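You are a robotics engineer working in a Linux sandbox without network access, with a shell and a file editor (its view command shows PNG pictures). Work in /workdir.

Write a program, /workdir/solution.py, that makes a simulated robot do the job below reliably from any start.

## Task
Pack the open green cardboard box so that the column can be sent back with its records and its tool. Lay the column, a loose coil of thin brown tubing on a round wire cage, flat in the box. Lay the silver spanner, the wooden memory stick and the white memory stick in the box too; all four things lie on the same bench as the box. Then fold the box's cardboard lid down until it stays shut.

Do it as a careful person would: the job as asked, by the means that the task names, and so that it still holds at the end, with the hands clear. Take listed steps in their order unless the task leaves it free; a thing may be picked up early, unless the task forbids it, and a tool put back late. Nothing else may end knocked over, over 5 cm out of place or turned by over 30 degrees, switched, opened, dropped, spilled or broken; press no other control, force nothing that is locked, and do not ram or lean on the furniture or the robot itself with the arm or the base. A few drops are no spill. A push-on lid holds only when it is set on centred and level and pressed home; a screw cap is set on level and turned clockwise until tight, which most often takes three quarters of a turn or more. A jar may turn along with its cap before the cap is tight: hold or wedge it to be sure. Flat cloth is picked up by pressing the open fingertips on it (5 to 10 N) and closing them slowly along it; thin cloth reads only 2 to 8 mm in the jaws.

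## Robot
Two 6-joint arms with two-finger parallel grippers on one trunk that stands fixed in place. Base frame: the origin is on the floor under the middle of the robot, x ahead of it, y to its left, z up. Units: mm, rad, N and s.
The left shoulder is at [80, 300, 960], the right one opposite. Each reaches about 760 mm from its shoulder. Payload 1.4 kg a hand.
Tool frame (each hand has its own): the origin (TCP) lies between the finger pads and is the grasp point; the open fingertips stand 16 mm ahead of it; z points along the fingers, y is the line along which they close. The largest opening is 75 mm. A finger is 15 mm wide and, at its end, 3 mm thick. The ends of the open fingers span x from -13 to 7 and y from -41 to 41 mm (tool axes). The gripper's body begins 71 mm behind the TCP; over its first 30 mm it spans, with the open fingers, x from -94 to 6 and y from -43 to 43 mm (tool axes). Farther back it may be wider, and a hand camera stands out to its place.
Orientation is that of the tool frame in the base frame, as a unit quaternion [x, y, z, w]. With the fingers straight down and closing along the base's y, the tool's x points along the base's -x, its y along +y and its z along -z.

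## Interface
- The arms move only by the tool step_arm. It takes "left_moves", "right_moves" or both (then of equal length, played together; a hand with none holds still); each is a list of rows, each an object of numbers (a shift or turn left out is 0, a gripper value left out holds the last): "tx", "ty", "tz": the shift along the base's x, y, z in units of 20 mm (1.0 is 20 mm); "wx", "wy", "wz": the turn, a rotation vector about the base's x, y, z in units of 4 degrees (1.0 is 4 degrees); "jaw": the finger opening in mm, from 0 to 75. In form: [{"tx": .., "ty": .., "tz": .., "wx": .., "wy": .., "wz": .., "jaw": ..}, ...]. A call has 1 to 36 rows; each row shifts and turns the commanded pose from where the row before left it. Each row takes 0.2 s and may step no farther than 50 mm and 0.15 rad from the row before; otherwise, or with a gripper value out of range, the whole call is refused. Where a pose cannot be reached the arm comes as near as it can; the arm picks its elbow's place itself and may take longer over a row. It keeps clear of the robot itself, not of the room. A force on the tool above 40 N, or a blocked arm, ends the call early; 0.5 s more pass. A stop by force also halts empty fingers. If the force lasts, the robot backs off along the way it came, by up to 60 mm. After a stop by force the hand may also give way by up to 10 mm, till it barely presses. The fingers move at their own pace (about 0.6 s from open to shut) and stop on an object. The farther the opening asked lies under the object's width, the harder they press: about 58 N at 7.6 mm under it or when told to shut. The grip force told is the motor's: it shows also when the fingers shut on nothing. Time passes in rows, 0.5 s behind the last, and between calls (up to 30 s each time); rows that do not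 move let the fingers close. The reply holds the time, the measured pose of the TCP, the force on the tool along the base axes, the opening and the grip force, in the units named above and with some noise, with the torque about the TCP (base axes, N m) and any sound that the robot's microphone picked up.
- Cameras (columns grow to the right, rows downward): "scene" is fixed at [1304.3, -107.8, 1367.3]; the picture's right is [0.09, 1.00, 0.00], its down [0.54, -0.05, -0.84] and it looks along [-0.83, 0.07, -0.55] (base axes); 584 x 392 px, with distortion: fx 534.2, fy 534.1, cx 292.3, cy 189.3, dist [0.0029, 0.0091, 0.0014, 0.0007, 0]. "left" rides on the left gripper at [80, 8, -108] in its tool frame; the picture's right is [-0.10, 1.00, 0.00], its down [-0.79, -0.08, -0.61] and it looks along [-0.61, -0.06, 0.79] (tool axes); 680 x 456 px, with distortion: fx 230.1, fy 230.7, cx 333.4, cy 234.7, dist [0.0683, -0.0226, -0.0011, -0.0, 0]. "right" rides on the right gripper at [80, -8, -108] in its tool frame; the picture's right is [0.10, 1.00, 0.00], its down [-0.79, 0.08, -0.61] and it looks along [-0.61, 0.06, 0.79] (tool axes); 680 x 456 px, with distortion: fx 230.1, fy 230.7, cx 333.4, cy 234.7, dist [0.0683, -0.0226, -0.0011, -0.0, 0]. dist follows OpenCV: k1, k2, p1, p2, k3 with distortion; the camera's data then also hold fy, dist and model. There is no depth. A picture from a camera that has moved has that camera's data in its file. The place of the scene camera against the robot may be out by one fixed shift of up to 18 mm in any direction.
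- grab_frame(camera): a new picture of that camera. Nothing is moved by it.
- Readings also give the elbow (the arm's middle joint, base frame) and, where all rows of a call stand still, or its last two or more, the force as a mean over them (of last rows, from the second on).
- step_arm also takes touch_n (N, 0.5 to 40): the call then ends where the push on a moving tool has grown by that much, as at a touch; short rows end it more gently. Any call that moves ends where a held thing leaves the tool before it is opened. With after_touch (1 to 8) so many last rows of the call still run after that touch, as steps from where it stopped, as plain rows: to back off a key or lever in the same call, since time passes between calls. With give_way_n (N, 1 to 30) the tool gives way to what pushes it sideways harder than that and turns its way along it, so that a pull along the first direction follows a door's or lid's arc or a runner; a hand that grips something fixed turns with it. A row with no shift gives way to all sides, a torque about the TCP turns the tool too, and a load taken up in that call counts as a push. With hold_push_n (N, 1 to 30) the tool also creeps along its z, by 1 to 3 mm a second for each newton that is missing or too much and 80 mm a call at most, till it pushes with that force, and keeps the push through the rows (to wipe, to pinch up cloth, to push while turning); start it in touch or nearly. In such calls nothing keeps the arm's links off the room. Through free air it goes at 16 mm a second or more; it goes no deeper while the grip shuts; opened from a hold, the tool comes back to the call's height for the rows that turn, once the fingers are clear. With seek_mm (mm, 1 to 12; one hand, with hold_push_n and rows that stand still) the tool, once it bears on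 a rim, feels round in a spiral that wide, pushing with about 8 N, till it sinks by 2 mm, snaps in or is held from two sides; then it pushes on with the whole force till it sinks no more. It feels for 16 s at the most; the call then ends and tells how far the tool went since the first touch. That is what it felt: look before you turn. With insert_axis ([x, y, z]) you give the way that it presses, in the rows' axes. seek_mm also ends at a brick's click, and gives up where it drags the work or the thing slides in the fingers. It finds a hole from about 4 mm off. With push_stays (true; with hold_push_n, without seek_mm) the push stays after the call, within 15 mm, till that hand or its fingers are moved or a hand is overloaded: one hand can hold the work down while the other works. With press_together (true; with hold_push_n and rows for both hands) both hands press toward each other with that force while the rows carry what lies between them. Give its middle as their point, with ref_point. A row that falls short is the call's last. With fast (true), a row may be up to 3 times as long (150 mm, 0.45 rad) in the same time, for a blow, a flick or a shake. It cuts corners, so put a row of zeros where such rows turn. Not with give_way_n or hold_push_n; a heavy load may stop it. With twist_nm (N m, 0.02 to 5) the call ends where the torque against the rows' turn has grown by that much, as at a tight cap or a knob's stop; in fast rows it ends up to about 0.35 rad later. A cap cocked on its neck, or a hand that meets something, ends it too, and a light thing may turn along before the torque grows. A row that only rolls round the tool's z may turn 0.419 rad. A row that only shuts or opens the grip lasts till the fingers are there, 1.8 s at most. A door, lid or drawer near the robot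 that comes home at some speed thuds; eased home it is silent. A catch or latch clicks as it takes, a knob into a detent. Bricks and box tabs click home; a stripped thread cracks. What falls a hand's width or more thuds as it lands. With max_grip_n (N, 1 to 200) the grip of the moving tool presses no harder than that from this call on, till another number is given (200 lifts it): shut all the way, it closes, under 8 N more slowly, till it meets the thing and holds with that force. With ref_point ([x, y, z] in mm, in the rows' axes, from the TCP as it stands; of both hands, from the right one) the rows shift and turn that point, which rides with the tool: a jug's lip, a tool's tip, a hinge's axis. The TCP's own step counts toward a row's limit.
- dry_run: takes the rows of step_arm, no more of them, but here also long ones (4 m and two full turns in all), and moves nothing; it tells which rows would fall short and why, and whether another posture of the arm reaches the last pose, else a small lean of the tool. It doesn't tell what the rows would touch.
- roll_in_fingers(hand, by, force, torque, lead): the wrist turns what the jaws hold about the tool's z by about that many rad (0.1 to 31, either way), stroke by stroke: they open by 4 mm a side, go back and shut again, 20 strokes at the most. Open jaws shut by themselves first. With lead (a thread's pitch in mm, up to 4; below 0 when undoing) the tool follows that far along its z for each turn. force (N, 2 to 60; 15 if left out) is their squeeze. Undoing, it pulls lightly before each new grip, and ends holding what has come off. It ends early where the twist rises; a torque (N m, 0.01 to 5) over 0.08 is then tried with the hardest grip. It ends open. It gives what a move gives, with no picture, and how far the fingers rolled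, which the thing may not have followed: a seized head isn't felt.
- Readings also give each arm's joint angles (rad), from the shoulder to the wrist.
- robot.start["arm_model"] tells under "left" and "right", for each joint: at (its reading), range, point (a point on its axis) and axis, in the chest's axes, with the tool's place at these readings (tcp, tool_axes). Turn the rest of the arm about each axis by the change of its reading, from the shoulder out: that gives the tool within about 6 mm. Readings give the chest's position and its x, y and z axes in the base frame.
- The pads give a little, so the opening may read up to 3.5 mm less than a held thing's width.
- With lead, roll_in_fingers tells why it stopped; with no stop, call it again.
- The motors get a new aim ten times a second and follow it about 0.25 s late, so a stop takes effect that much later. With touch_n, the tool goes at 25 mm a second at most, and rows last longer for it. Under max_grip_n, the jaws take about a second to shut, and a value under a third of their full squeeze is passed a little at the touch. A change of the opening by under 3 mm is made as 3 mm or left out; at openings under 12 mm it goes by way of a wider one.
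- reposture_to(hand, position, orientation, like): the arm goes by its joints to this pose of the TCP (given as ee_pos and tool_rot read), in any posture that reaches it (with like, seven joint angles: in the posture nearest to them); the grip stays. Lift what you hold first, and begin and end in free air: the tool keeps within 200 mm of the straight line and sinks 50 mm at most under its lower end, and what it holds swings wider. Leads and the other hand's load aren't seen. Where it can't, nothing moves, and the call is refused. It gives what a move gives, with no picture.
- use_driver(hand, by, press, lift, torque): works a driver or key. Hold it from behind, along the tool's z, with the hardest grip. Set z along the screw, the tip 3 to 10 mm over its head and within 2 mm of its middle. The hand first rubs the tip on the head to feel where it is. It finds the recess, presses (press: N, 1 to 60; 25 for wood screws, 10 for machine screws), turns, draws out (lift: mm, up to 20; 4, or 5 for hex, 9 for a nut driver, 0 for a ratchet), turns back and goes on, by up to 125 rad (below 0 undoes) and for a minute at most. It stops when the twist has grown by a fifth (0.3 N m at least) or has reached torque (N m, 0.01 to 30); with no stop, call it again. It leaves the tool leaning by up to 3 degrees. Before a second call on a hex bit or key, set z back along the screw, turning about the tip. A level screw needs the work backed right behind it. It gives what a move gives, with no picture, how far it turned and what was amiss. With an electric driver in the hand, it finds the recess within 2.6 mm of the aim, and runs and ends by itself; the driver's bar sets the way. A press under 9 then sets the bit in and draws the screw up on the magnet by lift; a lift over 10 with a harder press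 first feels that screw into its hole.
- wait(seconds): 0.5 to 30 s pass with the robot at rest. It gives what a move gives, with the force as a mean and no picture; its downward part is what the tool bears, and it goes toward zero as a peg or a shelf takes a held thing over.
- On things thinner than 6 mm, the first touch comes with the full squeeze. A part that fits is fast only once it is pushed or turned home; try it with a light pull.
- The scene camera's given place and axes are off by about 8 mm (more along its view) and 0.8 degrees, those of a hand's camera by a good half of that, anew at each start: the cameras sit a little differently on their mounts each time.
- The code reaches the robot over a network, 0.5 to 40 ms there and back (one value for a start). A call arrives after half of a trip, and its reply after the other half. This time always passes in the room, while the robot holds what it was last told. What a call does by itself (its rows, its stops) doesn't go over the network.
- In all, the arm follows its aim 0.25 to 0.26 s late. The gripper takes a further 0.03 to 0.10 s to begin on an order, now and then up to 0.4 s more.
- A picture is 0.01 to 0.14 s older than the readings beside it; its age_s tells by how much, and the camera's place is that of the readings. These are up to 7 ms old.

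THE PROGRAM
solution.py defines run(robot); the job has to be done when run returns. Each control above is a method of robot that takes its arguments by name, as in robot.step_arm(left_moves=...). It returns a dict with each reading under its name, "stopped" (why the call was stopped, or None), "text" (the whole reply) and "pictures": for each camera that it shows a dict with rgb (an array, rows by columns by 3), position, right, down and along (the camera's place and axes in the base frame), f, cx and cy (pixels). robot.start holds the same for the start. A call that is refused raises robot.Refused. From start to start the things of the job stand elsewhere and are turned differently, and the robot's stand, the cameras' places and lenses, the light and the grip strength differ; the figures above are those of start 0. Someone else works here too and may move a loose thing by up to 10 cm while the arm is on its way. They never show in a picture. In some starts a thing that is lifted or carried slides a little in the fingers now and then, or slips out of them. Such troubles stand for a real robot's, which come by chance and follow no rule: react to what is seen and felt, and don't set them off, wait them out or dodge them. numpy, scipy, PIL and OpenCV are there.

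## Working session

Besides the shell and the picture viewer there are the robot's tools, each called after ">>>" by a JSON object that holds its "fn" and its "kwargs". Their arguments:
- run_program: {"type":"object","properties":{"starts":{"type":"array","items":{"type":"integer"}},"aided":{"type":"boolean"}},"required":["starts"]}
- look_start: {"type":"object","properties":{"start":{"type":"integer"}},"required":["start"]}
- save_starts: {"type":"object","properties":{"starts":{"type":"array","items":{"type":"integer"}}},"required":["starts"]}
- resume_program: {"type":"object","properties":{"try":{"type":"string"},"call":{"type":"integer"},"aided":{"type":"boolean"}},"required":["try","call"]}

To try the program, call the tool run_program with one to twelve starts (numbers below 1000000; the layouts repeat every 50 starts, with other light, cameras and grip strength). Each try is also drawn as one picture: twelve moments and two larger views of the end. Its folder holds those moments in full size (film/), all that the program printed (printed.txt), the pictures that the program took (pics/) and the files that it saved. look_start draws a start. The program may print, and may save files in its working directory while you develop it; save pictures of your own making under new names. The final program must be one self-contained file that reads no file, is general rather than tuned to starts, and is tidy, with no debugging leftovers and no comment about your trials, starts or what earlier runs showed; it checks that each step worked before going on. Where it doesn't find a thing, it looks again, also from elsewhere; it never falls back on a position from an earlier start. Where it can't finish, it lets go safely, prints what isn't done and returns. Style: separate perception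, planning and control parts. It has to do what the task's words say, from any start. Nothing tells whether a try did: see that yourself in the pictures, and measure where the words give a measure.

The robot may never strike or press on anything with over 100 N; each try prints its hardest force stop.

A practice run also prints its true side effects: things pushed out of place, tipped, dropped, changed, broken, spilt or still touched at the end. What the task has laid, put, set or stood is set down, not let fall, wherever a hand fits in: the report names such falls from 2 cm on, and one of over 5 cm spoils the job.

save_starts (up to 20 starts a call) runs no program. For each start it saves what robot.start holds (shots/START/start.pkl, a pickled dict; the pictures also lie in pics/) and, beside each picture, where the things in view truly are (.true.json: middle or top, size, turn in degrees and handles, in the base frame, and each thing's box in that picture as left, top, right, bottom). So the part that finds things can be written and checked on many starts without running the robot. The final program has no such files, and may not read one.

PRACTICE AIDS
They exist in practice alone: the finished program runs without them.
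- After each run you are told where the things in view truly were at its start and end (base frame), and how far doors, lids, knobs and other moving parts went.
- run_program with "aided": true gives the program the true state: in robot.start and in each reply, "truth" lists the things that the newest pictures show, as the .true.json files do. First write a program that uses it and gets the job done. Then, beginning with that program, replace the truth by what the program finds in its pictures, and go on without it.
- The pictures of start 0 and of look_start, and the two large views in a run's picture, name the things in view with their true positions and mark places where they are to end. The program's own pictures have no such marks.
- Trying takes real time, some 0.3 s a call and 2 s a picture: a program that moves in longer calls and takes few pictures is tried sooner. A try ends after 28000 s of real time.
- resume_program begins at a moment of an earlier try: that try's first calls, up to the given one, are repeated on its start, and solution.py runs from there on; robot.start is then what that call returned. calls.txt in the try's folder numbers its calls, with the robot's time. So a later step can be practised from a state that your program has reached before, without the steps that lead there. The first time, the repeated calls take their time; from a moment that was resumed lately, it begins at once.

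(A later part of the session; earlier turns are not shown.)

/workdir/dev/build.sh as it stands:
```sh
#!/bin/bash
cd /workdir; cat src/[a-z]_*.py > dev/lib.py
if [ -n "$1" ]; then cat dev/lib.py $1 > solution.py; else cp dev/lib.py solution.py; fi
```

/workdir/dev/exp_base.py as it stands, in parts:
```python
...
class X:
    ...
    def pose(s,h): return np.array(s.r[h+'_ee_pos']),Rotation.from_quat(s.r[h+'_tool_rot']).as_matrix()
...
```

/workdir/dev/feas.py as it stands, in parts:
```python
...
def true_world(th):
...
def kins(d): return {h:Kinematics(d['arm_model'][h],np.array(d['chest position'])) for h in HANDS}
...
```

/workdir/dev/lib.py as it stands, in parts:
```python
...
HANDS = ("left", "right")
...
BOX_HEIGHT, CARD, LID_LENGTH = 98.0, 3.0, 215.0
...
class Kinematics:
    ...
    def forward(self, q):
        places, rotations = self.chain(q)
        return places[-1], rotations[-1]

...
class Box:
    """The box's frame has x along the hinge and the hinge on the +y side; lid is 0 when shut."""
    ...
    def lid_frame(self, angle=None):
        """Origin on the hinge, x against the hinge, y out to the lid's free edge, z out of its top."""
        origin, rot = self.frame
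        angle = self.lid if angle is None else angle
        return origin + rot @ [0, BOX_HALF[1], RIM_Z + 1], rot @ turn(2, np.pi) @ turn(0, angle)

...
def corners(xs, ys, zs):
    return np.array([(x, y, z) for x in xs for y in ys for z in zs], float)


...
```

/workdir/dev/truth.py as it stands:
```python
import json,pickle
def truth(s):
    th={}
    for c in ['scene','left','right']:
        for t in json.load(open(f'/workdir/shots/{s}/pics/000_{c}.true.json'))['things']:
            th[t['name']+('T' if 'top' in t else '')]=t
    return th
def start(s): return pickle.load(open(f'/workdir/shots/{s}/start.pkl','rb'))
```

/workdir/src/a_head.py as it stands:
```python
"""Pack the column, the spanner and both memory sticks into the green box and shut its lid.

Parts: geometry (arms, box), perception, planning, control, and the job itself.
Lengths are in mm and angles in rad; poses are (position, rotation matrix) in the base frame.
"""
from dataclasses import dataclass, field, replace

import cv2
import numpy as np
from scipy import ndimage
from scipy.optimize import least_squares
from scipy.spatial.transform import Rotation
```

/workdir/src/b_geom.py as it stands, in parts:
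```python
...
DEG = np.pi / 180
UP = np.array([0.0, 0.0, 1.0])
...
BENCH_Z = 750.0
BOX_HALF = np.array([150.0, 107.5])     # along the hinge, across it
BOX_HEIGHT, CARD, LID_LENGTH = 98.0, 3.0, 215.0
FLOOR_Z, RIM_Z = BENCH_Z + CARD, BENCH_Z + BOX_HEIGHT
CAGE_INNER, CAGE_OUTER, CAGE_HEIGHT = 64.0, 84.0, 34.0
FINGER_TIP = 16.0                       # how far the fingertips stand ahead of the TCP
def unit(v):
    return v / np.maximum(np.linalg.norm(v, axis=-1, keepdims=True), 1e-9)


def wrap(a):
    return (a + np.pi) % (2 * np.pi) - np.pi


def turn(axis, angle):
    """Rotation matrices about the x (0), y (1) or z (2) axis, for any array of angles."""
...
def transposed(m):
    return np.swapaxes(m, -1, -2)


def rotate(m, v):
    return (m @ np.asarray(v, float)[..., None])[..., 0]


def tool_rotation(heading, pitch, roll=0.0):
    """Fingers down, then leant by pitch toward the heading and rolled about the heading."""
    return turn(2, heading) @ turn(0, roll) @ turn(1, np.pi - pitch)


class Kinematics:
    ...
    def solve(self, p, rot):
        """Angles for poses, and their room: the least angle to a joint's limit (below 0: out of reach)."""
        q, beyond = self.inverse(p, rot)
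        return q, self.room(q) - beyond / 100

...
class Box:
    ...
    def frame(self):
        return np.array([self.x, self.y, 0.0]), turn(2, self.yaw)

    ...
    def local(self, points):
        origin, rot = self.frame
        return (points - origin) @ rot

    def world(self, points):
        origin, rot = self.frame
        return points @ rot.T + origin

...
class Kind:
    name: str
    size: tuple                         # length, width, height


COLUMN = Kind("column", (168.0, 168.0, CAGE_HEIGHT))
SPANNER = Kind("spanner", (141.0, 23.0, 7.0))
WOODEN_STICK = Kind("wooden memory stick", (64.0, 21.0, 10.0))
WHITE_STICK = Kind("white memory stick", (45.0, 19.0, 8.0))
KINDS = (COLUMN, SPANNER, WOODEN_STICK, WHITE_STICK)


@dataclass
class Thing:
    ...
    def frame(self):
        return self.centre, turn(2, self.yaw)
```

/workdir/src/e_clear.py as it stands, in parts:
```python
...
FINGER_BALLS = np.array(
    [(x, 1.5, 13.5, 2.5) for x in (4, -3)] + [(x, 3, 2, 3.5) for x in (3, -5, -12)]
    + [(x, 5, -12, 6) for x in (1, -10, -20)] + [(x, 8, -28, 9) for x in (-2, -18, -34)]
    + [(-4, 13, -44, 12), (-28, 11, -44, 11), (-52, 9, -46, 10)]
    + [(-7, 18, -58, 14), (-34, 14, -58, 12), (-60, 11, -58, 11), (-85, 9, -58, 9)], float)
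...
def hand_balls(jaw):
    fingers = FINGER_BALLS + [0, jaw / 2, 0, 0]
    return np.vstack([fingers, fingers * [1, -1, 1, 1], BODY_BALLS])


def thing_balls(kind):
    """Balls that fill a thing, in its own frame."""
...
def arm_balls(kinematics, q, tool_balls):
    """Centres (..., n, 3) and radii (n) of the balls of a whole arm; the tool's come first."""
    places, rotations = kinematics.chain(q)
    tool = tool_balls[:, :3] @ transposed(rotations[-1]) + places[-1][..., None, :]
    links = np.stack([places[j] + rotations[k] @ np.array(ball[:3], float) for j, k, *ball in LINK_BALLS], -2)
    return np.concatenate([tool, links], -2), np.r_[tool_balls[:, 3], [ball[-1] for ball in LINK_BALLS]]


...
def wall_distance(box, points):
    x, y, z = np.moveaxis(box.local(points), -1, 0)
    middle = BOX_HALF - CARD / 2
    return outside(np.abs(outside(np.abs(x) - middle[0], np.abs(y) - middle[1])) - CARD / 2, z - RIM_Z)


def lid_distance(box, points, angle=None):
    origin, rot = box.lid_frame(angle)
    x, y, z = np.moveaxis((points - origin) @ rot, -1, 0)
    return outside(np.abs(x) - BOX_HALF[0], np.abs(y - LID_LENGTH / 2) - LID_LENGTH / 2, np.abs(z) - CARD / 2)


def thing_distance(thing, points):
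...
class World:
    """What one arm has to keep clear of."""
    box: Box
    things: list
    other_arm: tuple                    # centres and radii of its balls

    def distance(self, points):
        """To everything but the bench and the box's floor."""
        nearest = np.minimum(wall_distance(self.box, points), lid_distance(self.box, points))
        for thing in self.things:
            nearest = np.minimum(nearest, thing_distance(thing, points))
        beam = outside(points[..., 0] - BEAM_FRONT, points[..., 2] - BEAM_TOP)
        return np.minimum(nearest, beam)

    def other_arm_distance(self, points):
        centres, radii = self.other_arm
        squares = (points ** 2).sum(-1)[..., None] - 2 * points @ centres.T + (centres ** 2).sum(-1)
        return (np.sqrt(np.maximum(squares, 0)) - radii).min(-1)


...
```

View /workdir/view/a.png

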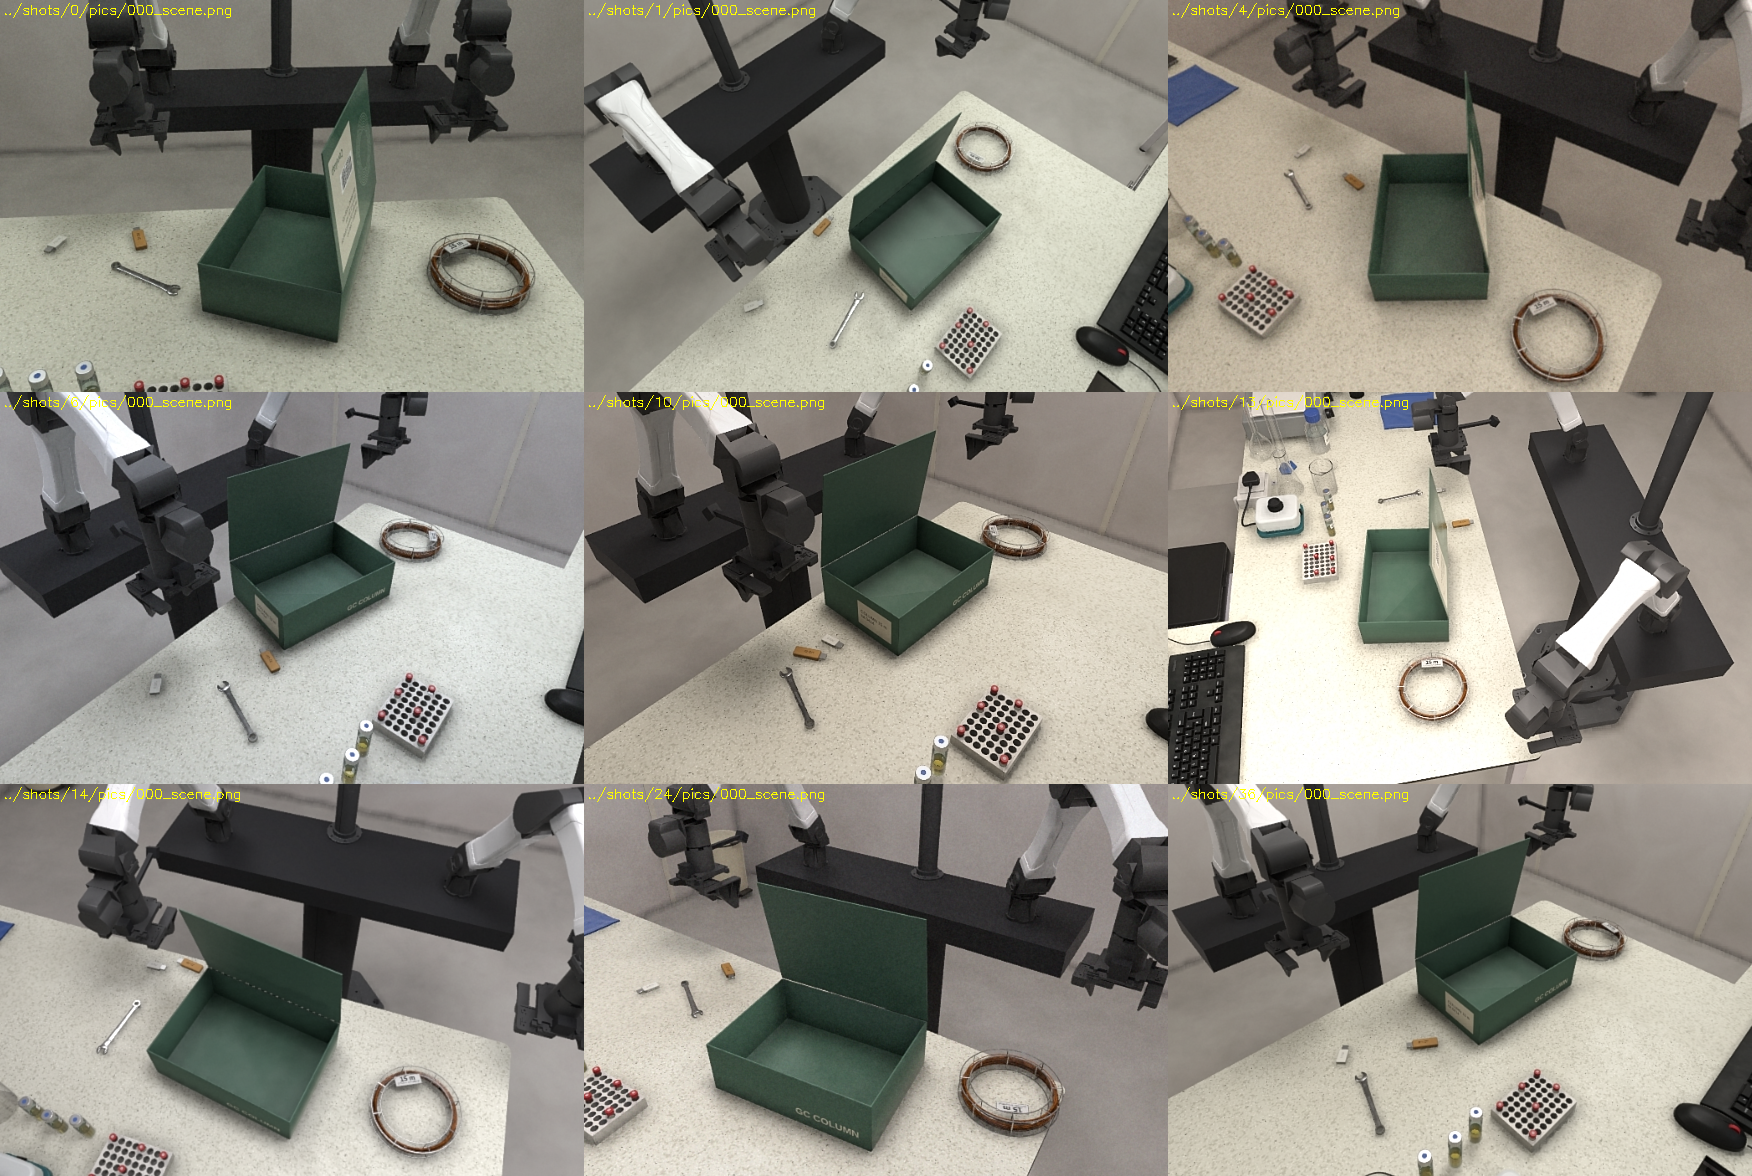

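```bash
cd /workdir; cat > src/g_grasp.py <<'EOF'
# ======================================================================================
# Planning: how to take a thing and where to lay it
# ======================================================================================

HOVER = 40.0                            # the last stretch to a thing or to the floor is straight
PINCH = np.array([1.0, 0.0, 12.0])      # where the fingertips meet a flat thing, in the tool frame


def search(cost, low, high, rng, seed=None, draws=6000, rounds=12):
    """The best sample and its cost: many random draws, then ever finer ones round the best."""
    low, high = np.array(low, float), np.array(high, float)
    samples = rng.uniform(low, high, (draws, len(low)))
    if seed is not None:
        samples[0] = np.clip(seed, low, high)
    costs = cost(samples)
    for step in range(rounds):
        best = np.argsort(costs)[:40 - 3 * min(step, 10)]
        samples, costs = samples[best], costs[best]
        spread = (high - low) * 0.14 * 0.78 ** step * (rng.random((400, len(low))) < 0.55)
        fresh = np.clip(samples[rng.integers(len(best), size=400)] + rng.normal(size=spread.shape) * spread, low, high)
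        samples, costs = np.vstack([samples, fresh]), np.r_[costs, cost(fresh)]
    return samples[np.argmin(costs)], costs.min()


def shortfall(value, wanted):
    """A cost that is 0 from the wanted value on, 30 at zero, and steep below."""
    return 30 * (np.maximum(wanted - value, 0) / wanted) ** 2 + 30 * np.maximum(-value, 0) / wanted


def tip_depth(rot, jaw):
    """How far the lowest corner of the fingertips is below the TCP."""
    return np.max(-rot[..., 2, :] @ corners((-5, 6), (-jaw / 2 - 2, jaw / 2 + 2), (FINGER_TIP,)).T, -1)


def way_out(rot):
    """The direction in which the hand comes to a place and leaves it."""
    return unit(UP - 0.35 * rot[..., 2])


def pose_cost(kinematics, world, poses, jaw, ground, budget):
    """The cost of being near joint limits and obstacles in poses (position, rotation) of shape (k, n, ...)."""
    q, room = kinematics.solve(*poses)
    cost = shortfall(room.min(0), 0.25)
    worth = cost < budget
    centres, radii = arm_balls(kinematics, q[:, worth], hand_balls(jaw))
    above = np.where(radii > 8, centres[..., 2] - ground, np.inf)
    gaps = np.minimum(world.distance(centres), above + 4) - radii
    cost[worth] += shortfall(gaps.min((0, 2)), 20)
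    cost[~worth] += 150
    return cost


def with_hover(p, rot):
    return np.array([p, p + HOVER * way_out(rot)]), np.array([rot, rot])


def grasp_pose(thing, choice):
    """Choices (heading, pitch, roll, offset) as tool poses, and the thing's pose in the tool frame after the grip."""
    heading, pitch, roll, offset = np.moveaxis(choice, -1, 0)
    kind, rot = thing.kind, tool_rotation(heading, pitch, roll)
    level = transposed(tool_rotation(0.0, pitch))
    if kind is COLUMN:
        to_wall = np.where(offset < 0, -1, 1)[..., None] * np.array([0, (CAGE_INNER + CAGE_OUTER) / 2, 0]) + 2 * UP
        return (thing.centre + rotate(turn(2, heading), to_wall), rot), (-rotate(level, to_wall), level)
    along = (kind.grip_at + kind.grip_range * offset)[..., None] * np.array([1.0, 0, 0])
    p = thing.centre + along @ thing.frame[1].T - rot @ PINCH
    p[..., 2] = BENCH_Z + tip_depth(rot, kind.grip_width)
    to_pinch = (p + rot @ PINCH - thing.centre) * UP + along
    squared = level @ turn(2, np.pi * (np.cos(heading - thing.yaw) < 0))
    return (p, rot), (PINCH - rotate(squared, to_pinch), squared)


def grasp_cost(kinematics, world, thing, choice):
    heading, pitch, roll, offset = choice.T
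    kind = thing.kind
    if kind is COLUMN:
        cost = (roll / DEG) ** 2 / 3 + (pitch / DEG - 15) ** 2 / 400
    else:
        skew = wrap(2 * (heading - thing.yaw)) / 2
        cost = (roll / DEG) ** 2 / 14 + (skew / DEG) ** 2 / 70 + (pitch / DEG - 5) ** 2 / 400 + 3 * offset ** 2
    return cost + pose_cost(kinematics, world, with_hover(*grasp_pose(thing, choice)[0]), kind.opening, BENCH_Z, 60 - cost)


def lay_pose(box, kind, hold, choice):
    """Choices (x, y, heading, pitch, roll) as tool poses at which the thing or a finger meets the box's floor.

    Pitch and roll are the thing's. Also returns the thing's poses, and how far its centre has yet to settle."""
    x, y, heading, pitch, roll = np.moveaxis(choice, -1, 0)
    thing_rot = turn(2, heading) @ turn(0, roll) @ turn(1, pitch)
    rot = thing_rot @ transposed(hold[1])
    slope = np.abs(thing_rot[..., 2, :]) * kind.size / 2
    centre = box.world(np.stack([x, y, 0 * x], -1))
    thing_depth = slope[..., 2] + (np.hypot if kind is COLUMN else np.add)(slope[..., 0], slope[..., 1])
    finger_depth = tip_depth(rot, kind.grip_width) + rotate(rot, hold[0])[..., 2]
    centre[..., 2] = FLOOR_Z + np.maximum(thing_depth, finger_depth)
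    return (centre - rotate(rot, hold[0]), rot), (centre, thing_rot), centre[..., 2] - FLOOR_Z - kind.size[2] / 2


def lay_cost(kinematics, world, kind, hold, choice):
    pose, (centre, thing_rot), settle = lay_pose(world.box, kind, hold, choice)
    cost = 0.3 * settle + settle ** 2 / (60 if kind is COLUMN else 25) + (choice[:, 3:] ** 2).sum(1) * 20
    balls = thing_balls(kind)[::2 if kind is COLUMN else 1]
    points = balls[:, :3] @ transposed(thing_rot) + centre[:, None]
    gaps = (BOX_HALF - CARD - np.abs(world.box.local(points)[..., :2])).min(-1)
    for other in world.things:
        gaps = np.minimum(gaps, thing_distance(replace(other, centre=other.centre + 50 * UP), points))
    cost += shortfall((gaps - balls[:, 3]).min(1), 14)
    return cost + pose_cost(kinematics, world, with_hover(*pose), kind.grip_width + 14, FLOOR_Z, 70 - cost)


def lay_bounds(kind, slot=None):
    span = BOX_HALF - CARD - min(kind.size[:2]) / 2
    low, high = [*-span, -np.pi, -0.45, -0.6], [*span, np.pi, 0.45, 0.6]
    if slot is not None:
        low[0], high[0] = np.array(slot) * span[0]
    return low, high


GRASP_BOUNDS = [-np.pi, -25 * DEG, -25 * DEG, -1], [np.pi, 55 * DEG, 25 * DEG, 1]


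@dataclass
class Transfer:
    grasp: np.ndarray
    lay: np.ndarray
    grasp_cost: float
    lay_cost: float

    @property
    def cost(self):
        return self.grasp_cost + self.lay_cost


def plan_transfer(kinematics, world, thing, rng, slot=None, seed=None):
    """A grasp and a place on the box's floor that suit each other; slot bounds the place along the box, from -1 to 1."""
    def costs(choice):
        hold = grasp_pose(thing, choice[:, :4])[1]
        return grasp_cost(kinematics, world, thing, choice[:, :4]), lay_cost(kinematics, world, thing.kind, hold, choice[:, 4:])

    low, high = (a + b for a, b in zip(GRASP_BOUNDS, lay_bounds(thing.kind, slot)))
    grasps = rng.uniform(*GRASP_BOUNDS, (4000, 4))
    grasps = grasps[np.argsort(grasp_cost(kinematics, world, thing, grasps))[:60]]
    lays = rng.uniform(low[4:], high[4:], (12000, 5))
    lays[:, 3:] *= rng.random((len(lays), 1))
    starts = np.hstack([grasps[rng.integers(len(grasps), size=len(lays))], lays])
    if seed is not None:
        starts[0] = np.r_[seed.grasp, seed.lay]
    best = refine(lambda choice: sum(costs(choice)), starts, low, high, rng)[0]
    return Transfer(best[:4], best[4:], *(float(part[0]) for part in costs(best[None])))


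def refine(cost, samples, low, high, rng, rounds=14):
    """The best sample and its cost, by ever finer random draws round the best ones."""
    low, high = np.array(low, float), np.array(high, float)
    costs = cost(samples)
    for step in range(rounds):
        best = np.argsort(costs)[:max(48 - 4 * step, 6)]
        samples, costs = samples[best], costs[best]
        spread = (high - low) * 0.12 * 0.8 ** step * (rng.random((400, len(low))) < 0.5)
        fresh = np.clip(samples[rng.integers(len(best), size=400)] + rng.normal(size=spread.shape) * spread, low, high)
        samples, costs = np.vstack([samples, fresh]), np.r_[costs, cost(fresh)]
    return samples[np.argmin(costs)], costs.min()


EOF
python - <<'EOF'
import re
p='/workdir/src/b_geom.py';s=open(p).read()
s=s.replace('''    size: tuple                         # length, width, height


COLUMN = Kind("column", (168.0, 168.0, CAGE_HEIGHT))
SPANNER = Kind("spanner", (141.0, 23.0, 7.0))
WOODEN_STICK = Kind("wooden memory stick", (64.0, 21.0, 10.0))
WHITE_STICK = Kind("white memory stick", (45.0, 19.0, 8.0))''','''    size: tuple                         # length, width, height
    grip_width: float                   # its width where the fingers take it
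    opening: float                      # the opening with which they come to it
    grip_at: float = 0.0                # the middle of the stretch that can be gripped, along the thing
    grip_range: float = 0.0


COLUMN = Kind("column", (168.0, 168.0, CAGE_HEIGHT), 20.0, 52.0)
SPANNER = Kind("spanner", (141.0, 23.0, 7.0), 10.0, 36.0, 0.0, 30.0)
WOODEN_STICK = Kind("wooden memory stick", (64.0, 21.0, 10.0), 21.0, 44.0, -4.0, 10.0)
WHITE_STICK = Kind("white memory stick", (45.0, 19.0, 8.0), 19.0, 42.0, -4.0, 4.0)''')
open(p,'w').write(s)
p='/workdir/src/e_clear.py';s=open(p).read()
s=s.replace("    other_arm: tuple                    # centres and radii of its balls","    other_arm: tuple = None             # centres and radii of its balls")
open(p,'w').write(s)
EOF
cd dev; ./build.sh; cat > feas3.py <<'EOF'
from feas import *
np.set_printoptions(precision=0,suppress=True,linewidth=200)
for s in range(40):
    d=start(s);box,T=true_world(truth(s));K=kins(d);rng=np.random.default_rng(0);t=time.time()
    out=f'{s:2d} box {box.x:.0f},{box.y:4.0f},{box.yaw/DEG:4.0f}: '
    for k in KINDS:
        if k not in T: out+='| --';continue
        h='left' if k is COLUMN else 'right'
        w=World(box,[v for kk,v in T.items() if kk is not k])
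        x,c=refine(lambda X:grasp_cost(K[h],w,T[k],X),rng.uniform(*GRASP_BOUNDS,(3000,4)),*GRASP_BOUNDS,rng)
        out+=f'| c {c:4.0f} skew {wrap(2*(x[0]-T[k].yaw))/2/DEG*(k is not COLUMN):3.0f} p {x[1]/DEG:3.0f} r {x[2]/DEG:3.0f} '
    print(out,round(time.time()-t,1),flush=True)
EOF
python feas3.py
```

```text
 0 box 600, -25, -22: | c    0 skew  -0 p  20 r  -0 | c    1 skew  -1 p  24 r  -1 | c    0 skew   0 p   5 r  -0 | c    0 skew  -0 p   5 r  -0  0.7
 1 box 659,  25,  85: | c    0 skew  -0 p  15 r   0 | c   14 skew  21 p  38 r   5 | c    0 skew  -1 p  -6 r   0 | c    0 skew   0 p   5 r  -0  0.6
 2 box 576,   3,  90: | c    0 skew   0 p  15 r  -0 | c    0 skew  -0 p  16 r  -0 | c    0 skew   0 p   5 r  -0 | c    0 skew  -0 p  -5 r  -0  0.6
 3 box 508,  13,-120: | c    0 skew   0 p  15 r   0 | c    1 skew  -0 p  19 r  -0 | c    4 skew  -9 p  30 r  -3 | c    0 skew   0 p   5 r  -0  0.6
 4 box 536,  37,  34: | c    0 skew  -0 p  15 r   0 | c    0 skew   3 p  -4 r   0 | c    0 skew   2 p  -2 r  -0 | c    0 skew   0 p   5 r   0  0.5
 5 box 572,  24, 155: | c    0 skew   0 p  15 r  -0 | c    1 skew   1 p  24 r   1 | c    0 skew  -0 p   5 r   0 | c    0 skew   0 p   5 r  -0  0.6
 6 box 507,   1,  74: | c    0 skew   0 p  15 r  -0 | c    0 skew   0 p  14 r   0 | c    8 skew -13 p   3 r   7 | c    0 skew   0 p   5 r  -0  0.5
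 7 box 550,  -2,  89: | c    1 skew   0 p  34 r  -0 | c   12 skew  19 p  45 r   6 | c   14 skew -24 p -25 r   7 | c    0 skew   0 p  11 r   0  0.5
 8 box 634, 111,  -2: | c    0 skew  -0 p  15 r  -0 | c    2 skew  -1 p  34 r  -1 | c    0 skew   0 p   5 r  -0 | c    0 skew   0 p   5 r  -0  0.6
 9 box 555, -19, -16: | c    0 skew  -0 p  15 r  -0 | c    0 skew  -0 p   5 r  -0 | c    0 skew   0 p  -1 r   0 | c    0 skew  -0 p   5 r  -0  0.7
10 box 522, -20,  87: | c    0 skew   0 p  15 r  -0 | c    0 skew  -0 p   5 r  -0 | c    3 skew   3 p  19 r   1 | c   13 skew  -4 p  14 r  -1  0.6
11 box 578,  -4, -99: | c    0 skew   0 p  15 r  -0 | c    0 skew   0 p   5 r   0 | c    0 skew  -0 p   5 r  -0 | c    0 skew   0 p   5 r   0  0.6
12 box 557,  28,   3: | c    0 skew  -0 p  15 r  -0 | c    0 skew   0 p   5 r   0 | c    0 skew   0 p   5 r   0 | c    0 skew  -0 p   5 r  -0  0.6
13 box 613,  43,  82: | c    0 skew   0 p  15 r  -0 | c    0 skew   0 p  13 r  -0 | c    0 skew  -0 p   5 r   0 | c    0 skew   0 p   5 r   0  0.5
14 box 572, -31,  81: | c    0 skew   0 p  15 r   0 | c    0 skew   0 p  13 r   0 | c    0 skew   1 p   4 r   0 | c    0 skew  -0 p   5 r   0  0.6
15 box 596,  44, 173: | c    0 skew  -0 p  15 r  -0 | c    0 skew  -0 p   5 r   0 | c    0 skew   0 p   5 r  -0 | c    0 skew   0 p   5 r  -0  0.6
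16 box 591,-100,-134: | c    0 skew   0 p  15 r  -0 | c    1 skew  -3 p  -7 r   2 | c    0 skew   0 p   5 r   0 | c    0 skew   0 p   5 r   0  0.5
17 box 538,  69,  88: | c    0 skew  -0 p  15 r  -0 | c    0 skew   0 p   5 r  -0 | c    0 skew  -0 p   5 r  -0 | c    0 skew   0 p   5 r  -0  0.6
18 box 579, 100, 176: | c    0 skew   0 p  15 r  -0 | c    0 skew  -0 p   5 r  -0 | c    0 skew   0 p   5 r   0 | c    0 skew  -0 p  11 r   0  0.6
19 box 559, -25, 102: | c    0 skew   0 p  15 r  -0 | c    0 skew   0 p   5 r   0 | c    3 skew  -2 p  39 r   0 | c    0 skew  -0 p   5 r   0  0.6
20 box 546, -14, 101: | c    0 skew   0 p  15 r   0 | c    0 skew   0 p   5 r   0 | c    2 skew   1 p  19 r   4 | c    1 skew   2 p  17 r   1  0.6
21 box 666,  -7,-173: | c    0 skew  -0 p  15 r  -0 | c    0 skew   0 p   5 r   0 | c    3 skew  -4 p  18 r   3 | c    1 skew   0 p  22 r   0  0.5
22 box 530, 100, -90: | c    0 skew  -0 p  15 r   0 | c   11 skew  14 p  47 r   5 | c    6 skew -12 p -24 r   2 | c    0 skew  -0 p   5 r   0  0.5
23 box 599,  33,-169: | c    0 skew  -0 p  15 r  -0 | c    0 skew  -2 p   2 r   2 | c    0 skew  -0 p   9 r   0 | c    0 skew   0 p   5 r  -0  0.6
24 box 630, 159,  96: | c    0 skew  -0 p  15 r  -0 | c    1 skew  -1 p  20 r  -1 | c    0 skew  -0 p   5 r  -0 | c    1 skew   0 p  21 r   0  0.6
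25 box 548, -47, -84: | c    0 skew  -0 p  15 r  -0 | c    0 skew   0 p   5 r   0 | c    5 skew   4 p  46 r   2 | c    0 skew   0 p   5 r  -0  0.5
26 box 472, -81, -29: | c    0 skew  -0 p  15 r   0 | c    0 skew  -0 p   5 r   0 | c    0 skew  -0 p   5 r   0 | c    0 skew   0 p   5 r  -0  0.6
27 box 536,  55, -86: | c    0 skew  -0 p  15 r   0 | c    0 skew   0 p  16 r   0 | c    0 skew  -0 p   5 r   0 | c    0 skew   0 p   5 r   0  0.6
28 box 502, 135,   6: | c    0 skew   0 p  15 r  -0 | c    0 skew  -0 p   8 r  -0 | c    0 skew   0 p   5 r   0 | c    0 skew   0 p   5 r  -0  0.6
29 box 515, -10, -36: | c    0 skew  -0 p  15 r  -0 | c    0 skew  -0 p  13 r   0 | c    2 skew   1 p  30 r   0 | c    0 skew   0 p   5 r  -0  0.5
30 box 529, -10, -74: | c    0 skew  -0 p  15 r   0 | c    0 skew   0 p   5 r   0 | c    0 skew   0 p   5 r   0 | c    0 skew  -0 p   5 r  -0  0.6
31 box 607,  -2, 110: | c    0 skew   0 p  15 r  -0 | c    0 skew  -0 p  13 r   0 | c    0 skew  -0 p   5 r   0 | c    0 skew  -0 p   5 r  -0  0.6
32 box 588,  25,  20: | c    0 skew  -0 p  15 r   0 | c    0 skew  -0 p   5 r   0 | c    0 skew  -0 p   5 r  -0 | c    0 skew   0 p   9 r   0  0.6
33 box 619,  76,-124: | c    0 skew  -0 p  15 r  -0 | c    5 skew  -8 p  45 r  -3 | c    2 skew   1 p  34 r   0 | c    0 skew   0 p  11 r   0  0.5
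34 box 500, -29,  30: | c    0 skew  -0 p  15 r  -0 | c    0 skew  -0 p   5 r   0 | c    0 skew  -0 p   5 r   0 | c    0 skew  -0 p   5 r  -0  0.6
35 box 568,  -3,   2: | c    0 skew  -0 p  15 r  -0 | c    0 skew   0 p   5 r   0 | c    1 skew   4 p  -6 r  -0 | c    0 skew   0 p   5 r   0  0.6
36 box 616,  44,  87: | c    0 skew  -0 p  23 r   0 | c    2 skew   0 p  32 r   0 | c    2 skew  -2 p  31 r  -1 | c    0 skew   0 p   5 r  -0  0.5
37 box 564,  62,-169: | c    0 skew  -0 p  15 r  -0 | c    0 skew   0 p   8 r  -0 | c    2 skew   4 p  16 r   3 | c    0 skew  -0 p   5 r  -0  0.6
38 box 511,  22,  24: | c    0 skew   0 p  15 r  -0 | c    0 skew   0 p  15 r   0 | c    0 skew  -0 p   5 r   0 | c    0 skew  -0 p   5 r  -0  0.6
39 box 504, -53,  13: | c    0 skew  -0 p  15 r  -0 | c    0 skew  -0 p   5 r   0 | c    0 skew  -0 p   5 r  -0 | c    0 skew  -0 p   8 r   0  0.6
```

```bash
cd /workdir/dev; cat > feas4.py <<'EOF'
from feas import *
from multiprocessing import Pool
def job(s):
    d=start(s);box,T=true_world(truth(s));K=kins(d);rng=np.random.default_rng(0);t=time.time()
    out=f'{s:2d} {box.x:.0f},{box.y:4.0f},{box.yaw/DEG:4.0f}: '
    for k in (COLUMN,SPANNER,WHITE_STICK):
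        h='left' if k is COLUMN else 'right';sg=1 if k is COLUMN else -1
        out+=' | '
        for lid,dy in ((80,0),(100,0),(100,20*sg),(100,40*sg)):
            b=replace(box,lid=lid*DEG,yaw=box.yaw+dy*DEG)
            w=World(b,[v for kk,v in T.items() if kk is not k])
            tr=plan_transfer(K[h],w,T[k],rng)
            out+=f'{tr.lay_cost:3.0f}+{tr.grasp_cost:<2.0f} '
            if tr.cost<5: break
    return out+f' {time.time()-t:.1f}'
with Pool(2) as p:
    for o in p.imap(job,range(40)): print(o,flush=True)
EOF
OMP_NUM_THREADS=1 python feas4.py
```

```text
 0 600, -25, -22:  |   3+2   |   0+2   |   0+0   2.4
 1 659,  25,  85:  |  65+1   74+1   15+1    9+1   |  41+23  22+25   8+16  11+15  |  34+7   24+2    6+2    4+0   8.4
 2 576,   3,  90:  |  34+1   17+2    5+1    0+1   |  27+4   15+5    2+1   |  25+6   16+3    1+3   7.1
 3 508,  13,-120:  |   2+0   |   0+1   |   0+0   2.2
 4 536,  37,  34:  |  34+2   25+1   56+0   51+0   |   0+2   |   0+0   4.9
 5 572,  24, 155:  |   0+1   |  23+5   14+4   67+3   68+5   |  24+2   17+1   58+2   69+1   6.5
 6 507,   1,  74:  |  67+1   41+0    6+0    0+1   |   3+3    0+1   |   4+2    0+0   6.7
 7 550,  -2,  89:  |  25+2   16+2    3+2    0+1   |  18+14  13+15   0+13   0+13  |  20+3   12+2    0+0   8.7
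 8 634, 111,  -2:  |   7+0    0+1   |  10+5   10+3   12+5   20+3   |  11+1   11+1   14+2   20+2   7.3
 9 555, -19, -16:  |   7+0    0+1   |   1+0   |   0+0   3.2
10 522, -20,  87:  |  25+2   14+1    2+1   |  18+3    3+3    0+1   |  17+17   3+14   0+15   1+19  7.9
11 578,  -4, -99:  |   3+0   |   1+1   |   0+0   2.1
12 557,  28,   3:  |   9+0    1+1   |   0+1   |   0+0   3.3
13 613,  43,  82:  |  66+1   75+1   12+1    0+1   |  24+3   12+3    2+2   |  23+2   11+3    1+0   6.9
14 572, -31,  81:  |  65+1   32+3    7+0    0+1   |  14+5    6+3    0+1   |  18+2    6+1    0+0   7.7
15 596,  44, 173:  |   3+0   |   9+5    2+3   25+3   67+5   |  10+1    2+0   4.7
16 591,-100,-134:  |  12+1   12+1   13+1   11+1   |   0+1   |   0+0   4.3
17 538,  69,  88:  |  75+1   20+0    4+0   |  15+3    6+2    0+1   |  16+3    4+1    0+0   6.4
18 579, 100, 176:  |   0+1   |  17+3    5+3   25+4   72+4   |  15+2    4+2   28+2   64+3   6.3
19 559, -25, 102:  |  16+1    6+0    0+1   |  82+4   63+2    4+3    0+1   |  63+0   56+1    4+1   6.9
20 546, -14, 101:  |  17+1    7+0    0+1   |  47+7   67+2    2+3    0+0   |  58+3   56+1    2+1   7.5
21 666,  -7,-173:  |  15+1   13+1   13+2   16+1   |   5+3    3+3    5+3   31+3   |   8+2    3+1   6.6
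22 530, 100, -90:  |   1+0   |   0+12   0+11   1+26   0+22  |   0+0   4.4
23 599,  33,-169:  |   3+0   |   3+3    1+3   |   2+0   2.8
24 630, 159,  96:  |  66+1   43+3    7+0    0+1   |  72+4   67+3   21+3   18+3   |  66+3   50+3   21+4   17+1   8.8
25 548, -47, -84:  |   2+0   |   0+0   |   0+0   2.2
26 472, -81, -29:  |   4+0   |   0+0   |   0+0   2.4
27 536,  55, -86:  |   1+0   |   1+1   |   0+0   2.6
28 502, 135,   6:  |   2+0   |   0+3   |   0+0   2.5
29 515, -10, -36:  |   0+1   |   0+0   |   0+0   2.4
30 529, -10, -74:  |   0+0   |   1+0   |   0+0   2.3
31 607,  -2, 110:  |  13+1    7+0    0+2   |  65+4   66+4   22+3    2+3   |  62+1   65+4   21+4    1+0   8.2
32 588,  25,  20:  |  17+1    6+0   66+0  134+1   |   2+1   |   0+0   4.5
33 619,  76,-124:  |   4+0   |   8+7    6+7    6+8    5+10  |   3+1   4.0
34 500, -29,  30:  |  34+3   44+0   67+0   52+0   |   0+0   |   0+0   5.1
35 568,  -3,   2:  |   9+1    0+1   |   0+2   |   0+0   2.8
36 616,  44,  87:  |  47+3   37+3    7+1    0+1   |  29+5   16+4    3+3    3+3   |  32+3   16+2    2+1   8.6
37 564,  62,-169:  |   0+0   |   2+3   |   1+0   2.4
38 511,  22,  24:  |  25+3    7+0   37+0   45+0   |   0+1   |   0+0   5.1
39 504, -53,  13:  |  19+2    7+0   68+0  107+1   |   0+0   |   0+0   4.8
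```

```bash
cd /workdir; python - <<'EOF'
import re
p='/workdir/src/g_grasp.py';s=open(p).read()
i=s.index('def search(');j=s.index('def shortfall')
k=s.index('def refine(')
s=s[:i]+s[k:]+s[j:k]
open(p,'w').write(s)
EOF
cat > src/h_lid.py <<'EOF'
# ======================================================================================
# Planning: how to handle the lid
# ======================================================================================

LID_WIDE, LID_LET_GO = 98 * DEG, 8 * DEG
LID_APPROACH, LID_OPENING = 50.0, 40.0
ACROSS_LID = np.array([[0, 0, 1], [1, 0, 0], [0, 1, 0]], float)     # the tool closes along the lid's normal


def between(first, last, share):
    return Box(*(a + share * (b - a) for a, b in zip(astuple(first), astuple(last))))


def lid_pose(box, choice):
    """Choices (place round the edge, inset, spin, flip, tilt, twist) as tool poses with the lid between the fingers."""
    place, inset, spin, flip, tilt, twist = np.moveaxis(choice, -1, 0)
    x = np.clip(place * 3, -1, 1) * (BOX_HALF[0] - inset)
    y = LID_LENGTH - inset - np.maximum(np.abs(place) * 3 - 1, 0) * 75
    origin, lid = box.lid_frame()
    rot = lid @ turn(2, spin) @ ACROSS_LID @ turn(2, np.pi * (flip < 0)) @ turn(0, tilt) @ turn(2, twist)
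    return np.stack([x, y, 0 * x], -1) @ lid.T + origin - 4 * rot[..., 2], rot


def backed_off(pose, by=LID_APPROACH):
    return pose[0] - by * pose[1][..., 2], pose[1]


def lid_gaps(kinematics, world, q, jaw):
    """The fingers' least gap to the lid, the fingers' to all else, and that of the rest of the arm."""
    count = 2 * len(FINGER_BALLS)
    centres, radii = arm_balls(kinematics, q, hand_balls(0.0))
    centres[:, :count] += (np.repeat([0.5, -0.5], count // 2) * jaw[:, None])[..., None] * kinematics.forward(q)[1][:, None, :, 1]
    to_lid = lid_distance(world.box, centres) - radii
    to_rest = np.minimum(world.distance(centres, lid=False), centres[..., 2] - BENCH_Z) - radii
    return to_lid[:, :count].min(1), to_rest[:, :count].min(1), np.minimum(to_lid, to_rest)[:, count:].min(1)


def steps_cost(kinematics, steps, cost, budget=90):
    """Adds the worst cost over steps (world, pose, opening, gap wanted between fingers and lid, and all else)."""
    solved = [kinematics.solve(*pose) for _, pose, *_ in steps]
    q, room = (np.array(part) for part in zip(*solved))
    cost = cost + shortfall(room.min(0), 0.25) + 40 * np.maximum(np.abs(np.diff(q, axis=0)).max((0, 2)) - 0.6, 0)
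    worth = cost < budget
    worst = np.zeros(worth.sum())
    for (world, _, jaw, lid_gap, other_gap), angles in zip(steps, q):
        to_lid, to_rest, arm = lid_gaps(kinematics, world, angles[worth], np.broadcast_to(jaw, cost.shape)[worth])
        here = shortfall(to_rest, other_gap) + shortfall(arm, 25)
        worst = np.maximum(worst, here + (shortfall(to_lid, lid_gap) if lid_gap else 0))
    cost[worth] += worst
    cost[~worth] += 200
    return cost


def plan_carry(kinematics, world, goal, rng):
    """A grip on the lid's edge by which the hand can bring box and lid to the goal, and its cost."""
    worlds = [replace(world, box=between(world.box, goal, share)) for share in np.linspace(0, 1, 4)]

    def cost(choice):
        poses = [lid_pose(each.box, choice) for each in worlds]
        steps = [(each, pose, LID_OPENING, 0, 15) for each, pose in zip(worlds, poses)]
        steps = [(worlds[0], backed_off(poses[0]), LID_OPENING, 0, 15), *steps, (worlds[-1], backed_off(poses[-1]), LID_OPENING, 0, 15)]
        grip = (poses[0][0] - world.box.lid_frame()[0]) @ world.box.lid_frame()[1]
        left_inside = (backed_off(poses[0], LID_APPROACH - FINGER_TIP)[0] - world.box.lid_frame()[0]) @ world.box.lid_frame()[1]
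        return steps_cost(kinematics, steps, grip[:, 1] / 25 + shortfall(-lid_inset(left_inside), 8))

    low, high = [-1, 16, -np.pi, -1, 0, 0], [1, 16, np.pi, 1, 0, 0]
    return refine(cost, rng.uniform(low, high, (2500, 6)), low, high, rng, rounds=7)


def lid_inset(local):
    """How far inside the lid's side edges and free edge points in its frame are."""
    return np.minimum(BOX_HALF[0] - np.abs(local[..., 0]), LID_LENGTH - local[..., 1])


def fold_steps(box, choice, count):
    """Choices (flip, then place, inset, spin, tilt, twist, opening at the start and at the end) as (box, pose, opening)."""
    steps = []
    for share in np.linspace(0, 1, count):
        now = choice[..., 1:7] + share * (choice[..., 7:] - choice[..., 1:7])
        there = replace(box, lid=box.lid + share * (LID_LET_GO - box.lid))
        steps.append((there, lid_pose(there, np.concatenate([now[..., :3], choice[..., :1], now[..., 3:5]], -1)), now[..., 5]))
    return steps


def plan_fold(kinematics, world, rng):
    """How the open fingers, one on either side of the lid, can lead it down; and the cost of that."""
    def cost(choice):
        folds = fold_steps(world.box, choice, 6)
        hold = np.inf
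        for box, (p, rot), jaw in folds:
            origin, lid = box.lid_frame()
            for side in (0.5, -0.5):
                tip = p + 12 * rot[..., 2] + side * jaw[:, None] * rot[..., 1]
                hold = np.minimum(hold, lid_inset((tip - origin) @ lid))
        steps = [(replace(world, box=box), pose, jaw, 5, 5) for box, pose, jaw in folds]
        first, last = steps[0], steps[-1]
        steps = [(first[0], backed_off(first[1]), first[2], 8, 10), *steps,
                 (replace(world, box=replace(world.box, lid=0.0)), backed_off(last[1]), last[2], 5, 5)]
        ends = [(backed_off(pose, LID_APPROACH - FINGER_TIP)[0] - box.lid_frame()[0]) @ box.lid_frame()[1] for box, pose, _ in (folds[0], folds[-1])]
        out = -np.maximum(*map(lid_inset, ends))
        wander = np.abs(choice[:, 1] - choice[:, 7])
        return steps_cost(kinematics, steps, shortfall(hold, 18) + shortfall(out, 5) + 30 * wander ** 2 + choice[:, 6] / 30 + choice[:, 12] / 10)

    low, high = [-1, 10, -4, -0.9, -0.9, 14], [1, 35, 1, 0.9, 0.9, 75]
    low, high = np.r_[-1, low, low], np.r_[1, high, high]
    samples = rng.uniform(low, high, (20000, 13))
    samples[:, 7] = np.clip(samples[:, 1] + rng.normal(size=len(samples)) * 0.1, -1, 1)
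    for spin, place in ((3, 1), (9, 7)):
        samples[:, spin] = -np.pi / 2 * (1 + np.clip(samples[:, place] * 3, -1, 1)) + rng.normal(size=len(samples)) * 0.6
    samples[:, [4, 5, 10, 11]] *= rng.random((len(samples), 1))
    return refine(cost, np.clip(samples, low, high), low, high, rng, rounds=22, shrink=0.88)


EOF
python - <<'EOF'
p='/workdir/src/a_head.py';s=open(p).read()
s=s.replace('import dataclass, field','import astuple, dataclass, field');open(p,'w').write(s)
p='/workdir/src/g_grasp.py';s=open(p).read()
s=s.replace('rounds=14):','rounds=14, shrink=0.8):').replace('0.8 ** step','shrink ** step').replace('[:max(48 - 4 * step, 6)]','[:48 - 42 * step // rounds]');open(p,'w').write(s)
p='/workdir/src/e_clear.py';s=open(p).read()
s=s.replace('''    def distance(self, points):
        """To everything but the bench and the box's floor."""
        nearest = np.minimum(wall_distance(self.box, points), lid_distance(self.box, points))
''','''    def distance(self, points, lid=True):
        """To everything but the bench and the box's floor."""
        nearest = wall_distance(self.box, points)
        if lid:
            nearest = np.minimum(nearest, lid_distance(self.box, points))
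''');open(p,'w').write(s)
EOF
cd dev; ./build.sh; cat > feas5.py <<'EOF'
from feas import *
from multiprocessing import Pool
np.set_printoptions(precision=1,suppress=True,linewidth=200)
def job(s):
    d=start(s);box,T=true_world(truth(s));K=kins(d);rng=np.random.default_rng(0);t=time.time()
    out=f'{s:2d} {box.x:.0f},{box.y:4.0f},{box.yaw/DEG:4.0f}: '
    res=[]
    for h in HANDS:
        x,c=plan_fold(K[h],World(box,[]),rng);res.append((c,x))
        out+=f'{c:4.0f} '
    x=min(res,key=lambda r:r[0])[1]
    f=lambda v:f'pl {v[0]:5.2f} in {v[1]:.0f} sp {v[2]/DEG:4.0f} ti {v[3]/DEG:3.0f} tw {v[4]/DEG:3.0f} w {v[5]:.0f}'
    out+=f(x[1:7])+' > '+f(x[7:])+' carry'
    for h in HANDS:
        x,c=plan_carry(K[h],World(box,[]),replace(box,lid=LID_WIDE),rng);out+=f' {c:3.0f}'
    return out+f' {time.time()-t:.1f}'
with Pool(2) as p:
    for o in p.imap(job,range(40)): print(o,flush=True)
EOF
OMP_NUM_THREADS=1 python feas5.py
```

```text
 0 600, -25, -22:    2    2 pl  0.32 in 20 sp -167 ti  -4 tw  -6 w 18 > pl  0.31 in 27 sp  -94 ti   1 tw   2 w 16 carry   2  18 1.4
 1 659,  25,  85:    5    2 pl  0.49 in 24 sp -182 ti  14 tw  11 w 24 > pl  0.50 in 11 sp -211 ti   2 tw   0 w 15 carry 482   2 1.3
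 2 576,   3,  90:    3    3 pl -0.45 in 23 sp    6 ti -23 tw  -5 w 31 > pl -0.45 in 16 sp   23 ti   0 tw  -1 w 15 carry   3   2 1.4
 3 508,  13,-120:    3    2 pl -0.28 in 18 sp  -46 ti   0 tw   1 w 17 > pl -0.28 in 14 sp  -88 ti  -9 tw  -3 w 19 carry 3545   2 1.3
 4 536,  37,  34:    3    2 pl  0.35 in 21 sp -142 ti   0 tw   1 w 15 > pl  0.34 in 14 sp -147 ti  -0 tw   1 w 15 carry  15   2 1.3
 5 572,  24, 155:    2    2 pl -0.37 in 13 sp  -27 ti   0 tw   0 w 15 > pl -0.36 in 22 sp  -34 ti   0 tw   0 w 15 carry   2   2 1.3
 6 507,   1,  74:    4    2 pl  0.36 in 17 sp -177 ti   4 tw   5 w 18 > pl  0.37 in 12 sp -190 ti   2 tw   0 w 16 carry 155   2 1.4
 7 550,  -2,  89:    3    2 pl  0.40 in 15 sp -181 ti  22 tw   1 w 26 > pl  0.42 in 10 sp -207 ti   0 tw  -0 w 15 carry   2   2 1.4
 8 634, 111,  -2:    2    2 pl  0.34 in 28 sp -168 ti  -3 tw  -3 w 18 > pl  0.35 in 15 sp -117 ti   0 tw   1 w 15 carry   2  52 1.4
 9 555, -19, -16:    3    3 pl  0.18 in 21 sp -126 ti -20 tw  -2 w 32 > pl  0.20 in 22 sp  -90 ti   0 tw   0 w 15 carry   2   3 1.4
10 522, -20,  87:    3    3 pl -0.44 in 23 sp    1 ti -23 tw  -4 w 32 > pl -0.43 in 11 sp   25 ti  -1 tw  -0 w 15 carry   2   2 1.4
11 578,  -4, -99:    3    2 pl -0.47 in 17 sp  -28 ti -10 tw -23 w 25 > pl -0.45 in 12 sp  -16 ti   1 tw   2 w 15 carry 1776  31 1.2
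12 557,  28,   3:    3    2 pl  0.18 in 13 sp -142 ti  -1 tw  -2 w 15 > pl  0.19 in 10 sp -109 ti  -0 tw   0 w 15 carry   2   2 1.4
13 613,  43,  82:    4    2 pl  0.46 in 14 sp -170 ti  10 tw   7 w 20 > pl  0.45 in 14 sp -194 ti   0 tw   4 w 15 carry 403   2 1.3
14 572, -31,  81:    3    2 pl  0.38 in 23 sp -176 ti  14 tw   0 w 25 > pl  0.39 in 17 sp -201 ti   1 tw   2 w 15 carry 284   2 1.3
15 596,  44, 173:    2    2 pl -0.20 in 14 sp  -39 ti   1 tw  -1 w 16 > pl -0.20 in 22 sp  -56 ti  -0 tw   0 w 15 carry   2   2 1.4
16 591,-100,-134:   82    2 pl -0.16 in 15 sp  -43 ti   1 tw   2 w 16 > pl -0.14 in 13 sp  -64 ti  -0 tw  -0 w 15 carry 6049   2 1.2
17 538,  69,  88:    3    2 pl  0.43 in 20 sp -170 ti  12 tw  -2 w 27 > pl  0.43 in 11 sp -199 ti   0 tw   2 w 15 carry  43   2 1.4
18 579, 100, 176:    2    2 pl -0.13 in 14 sp  -44 ti  -0 tw  -3 w 16 > pl -0.13 in 12 sp  -48 ti  -0 tw   2 w 15 carry   2   2 1.5
19 559, -25, 102:    2    4 pl -0.41 in 26 sp   -4 ti  -4 tw  -6 w 18 > pl -0.43 in 10 sp   11 ti   0 tw   0 w 15 carry   2 260 1.3
20 546, -14, 101:    2    4 pl -0.42 in 22 sp   -5 ti  -7 tw  -1 w 19 > pl -0.41 in 13 sp   12 ti  -1 tw  -0 w 15 carry   2 207 1.4
21 666,  -7,-173:    2    2 pl -0.40 in 25 sp  -14 ti  -0 tw   0 w 15 > pl -0.40 in 13 sp   -8 ti   0 tw   0 w 15 carry   2   2 1.5
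22 530, 100, -90:    3    2 pl -0.55 in 26 sp  -12 ti   5 tw   6 w 19 > pl -0.56 in 12 sp  -10 ti  -3 tw  -2 w 16 carry 780  21 1.3
23 599,  33,-169:    2    2 pl -0.35 in 13 sp  -37 ti  -0 tw  -1 w 15 > pl -0.34 in 18 sp  -82 ti   0 tw  -0 w 15 carry   2   2 1.4
24 630, 159,  96:    3    3 pl -0.41 in 20 sp    3 ti -33 tw   2 w 36 > pl -0.39 in 11 sp   31 ti  -8 tw  -2 w 19 carry 268   4 1.3
25 548, -47, -84:    3    3 pl  0.44 in 18 sp -172 ti -11 tw  -2 w 22 > pl  0.43 in 15 sp -171 ti   5 tw   1 w 18 carry  17 1157 1.3
26 472, -81, -29:    4    3 pl -0.09 in 22 sp -112 ti -23 tw   1 w 32 > pl -0.09 in 28 sp  -94 ti   0 tw   0 w 15 carry   3 423 1.4
27 536,  55, -86:    2    3 pl  0.54 in 12 sp -148 ti   9 tw  10 w 21 > pl  0.53 in 13 sp -150 ti  -2 tw   2 w 16 carry 703 1037 1.2
28 502, 135,   6:    3    2 pl  0.37 in 27 sp -172 ti   1 tw   0 w 25 > pl  0.36 in 21 sp  -95 ti   0 tw   1 w 15 carry   5   4 1.4
29 515, -10, -36:    3    3 pl  0.31 in 20 sp -160 ti  -1 tw  -3 w 17 > pl  0.26 in 18 sp -121 ti  10 tw   3 w 21 carry   2 1055 1.3
30 529, -10, -74:    2    3 pl  0.27 in 14 sp -141 ti  -2 tw  -5 w 17 > pl  0.26 in 13 sp  -92 ti   5 tw  -0 w 16 carry   2 1377 1.3
31 607,  -2, 110:    2   10 pl -0.40 in 21 sp    2 ti   0 tw   1 w 15 > pl -0.40 in 17 sp   12 ti   0 tw   0 w 15 carry   2 577 1.2
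32 588,  25,  20:    2    2 pl  0.22 in 13 sp -138 ti   0 tw   1 w 15 > pl  0.22 in 13 sp -129 ti   0 tw  -0 w 15 carry   2   2 1.4
33 619,  76,-124:    4    2 pl -0.33 in 30 sp    0 ti   1 tw   4 w 18 > pl -0.32 in 13 sp  -59 ti   0 tw   2 w 15 carry 2292   2 1.3
34 500, -29,  30:    3    2 pl  0.39 in 21 sp -173 ti  -2 tw  -2 w 16 > pl  0.39 in 13 sp -149 ti   3 tw   2 w 16 carry  64   5 1.4
35 568,  -3,   2:    2    2 pl  0.22 in 13 sp -133 ti  -0 tw  -1 w 16 > pl  0.22 in 11 sp -109 ti   0 tw   0 w 15 carry   2   2 1.4
36 616,  44,  87:    3    2 pl  0.49 in 15 sp -185 ti  13 tw   2 w 22 > pl  0.49 in 11 sp -203 ti   0 tw   0 w 15 carry 329   2 1.3
37 564,  62,-169:    2    3 pl -0.14 in 13 sp  -39 ti   1 tw   2 w 16 > pl -0.14 in 18 sp  -70 ti  -0 tw   0 w 15 carry   2   2 1.4
38 511,  22,  24:    3    2 pl  0.32 in 22 sp -162 ti   1 tw   1 w 16 > pl  0.31 in 13 sp -135 ti  -0 tw  -0 w 15 carry   4   5 1.4
39 504, -53,  13:    3    2 pl  0.17 in 13 sp -143 ti  -2 tw   1 w 16 > pl  0.19 in 13 sp -131 ti   1 tw  -4 w 16 carry   5   5 1.4
```

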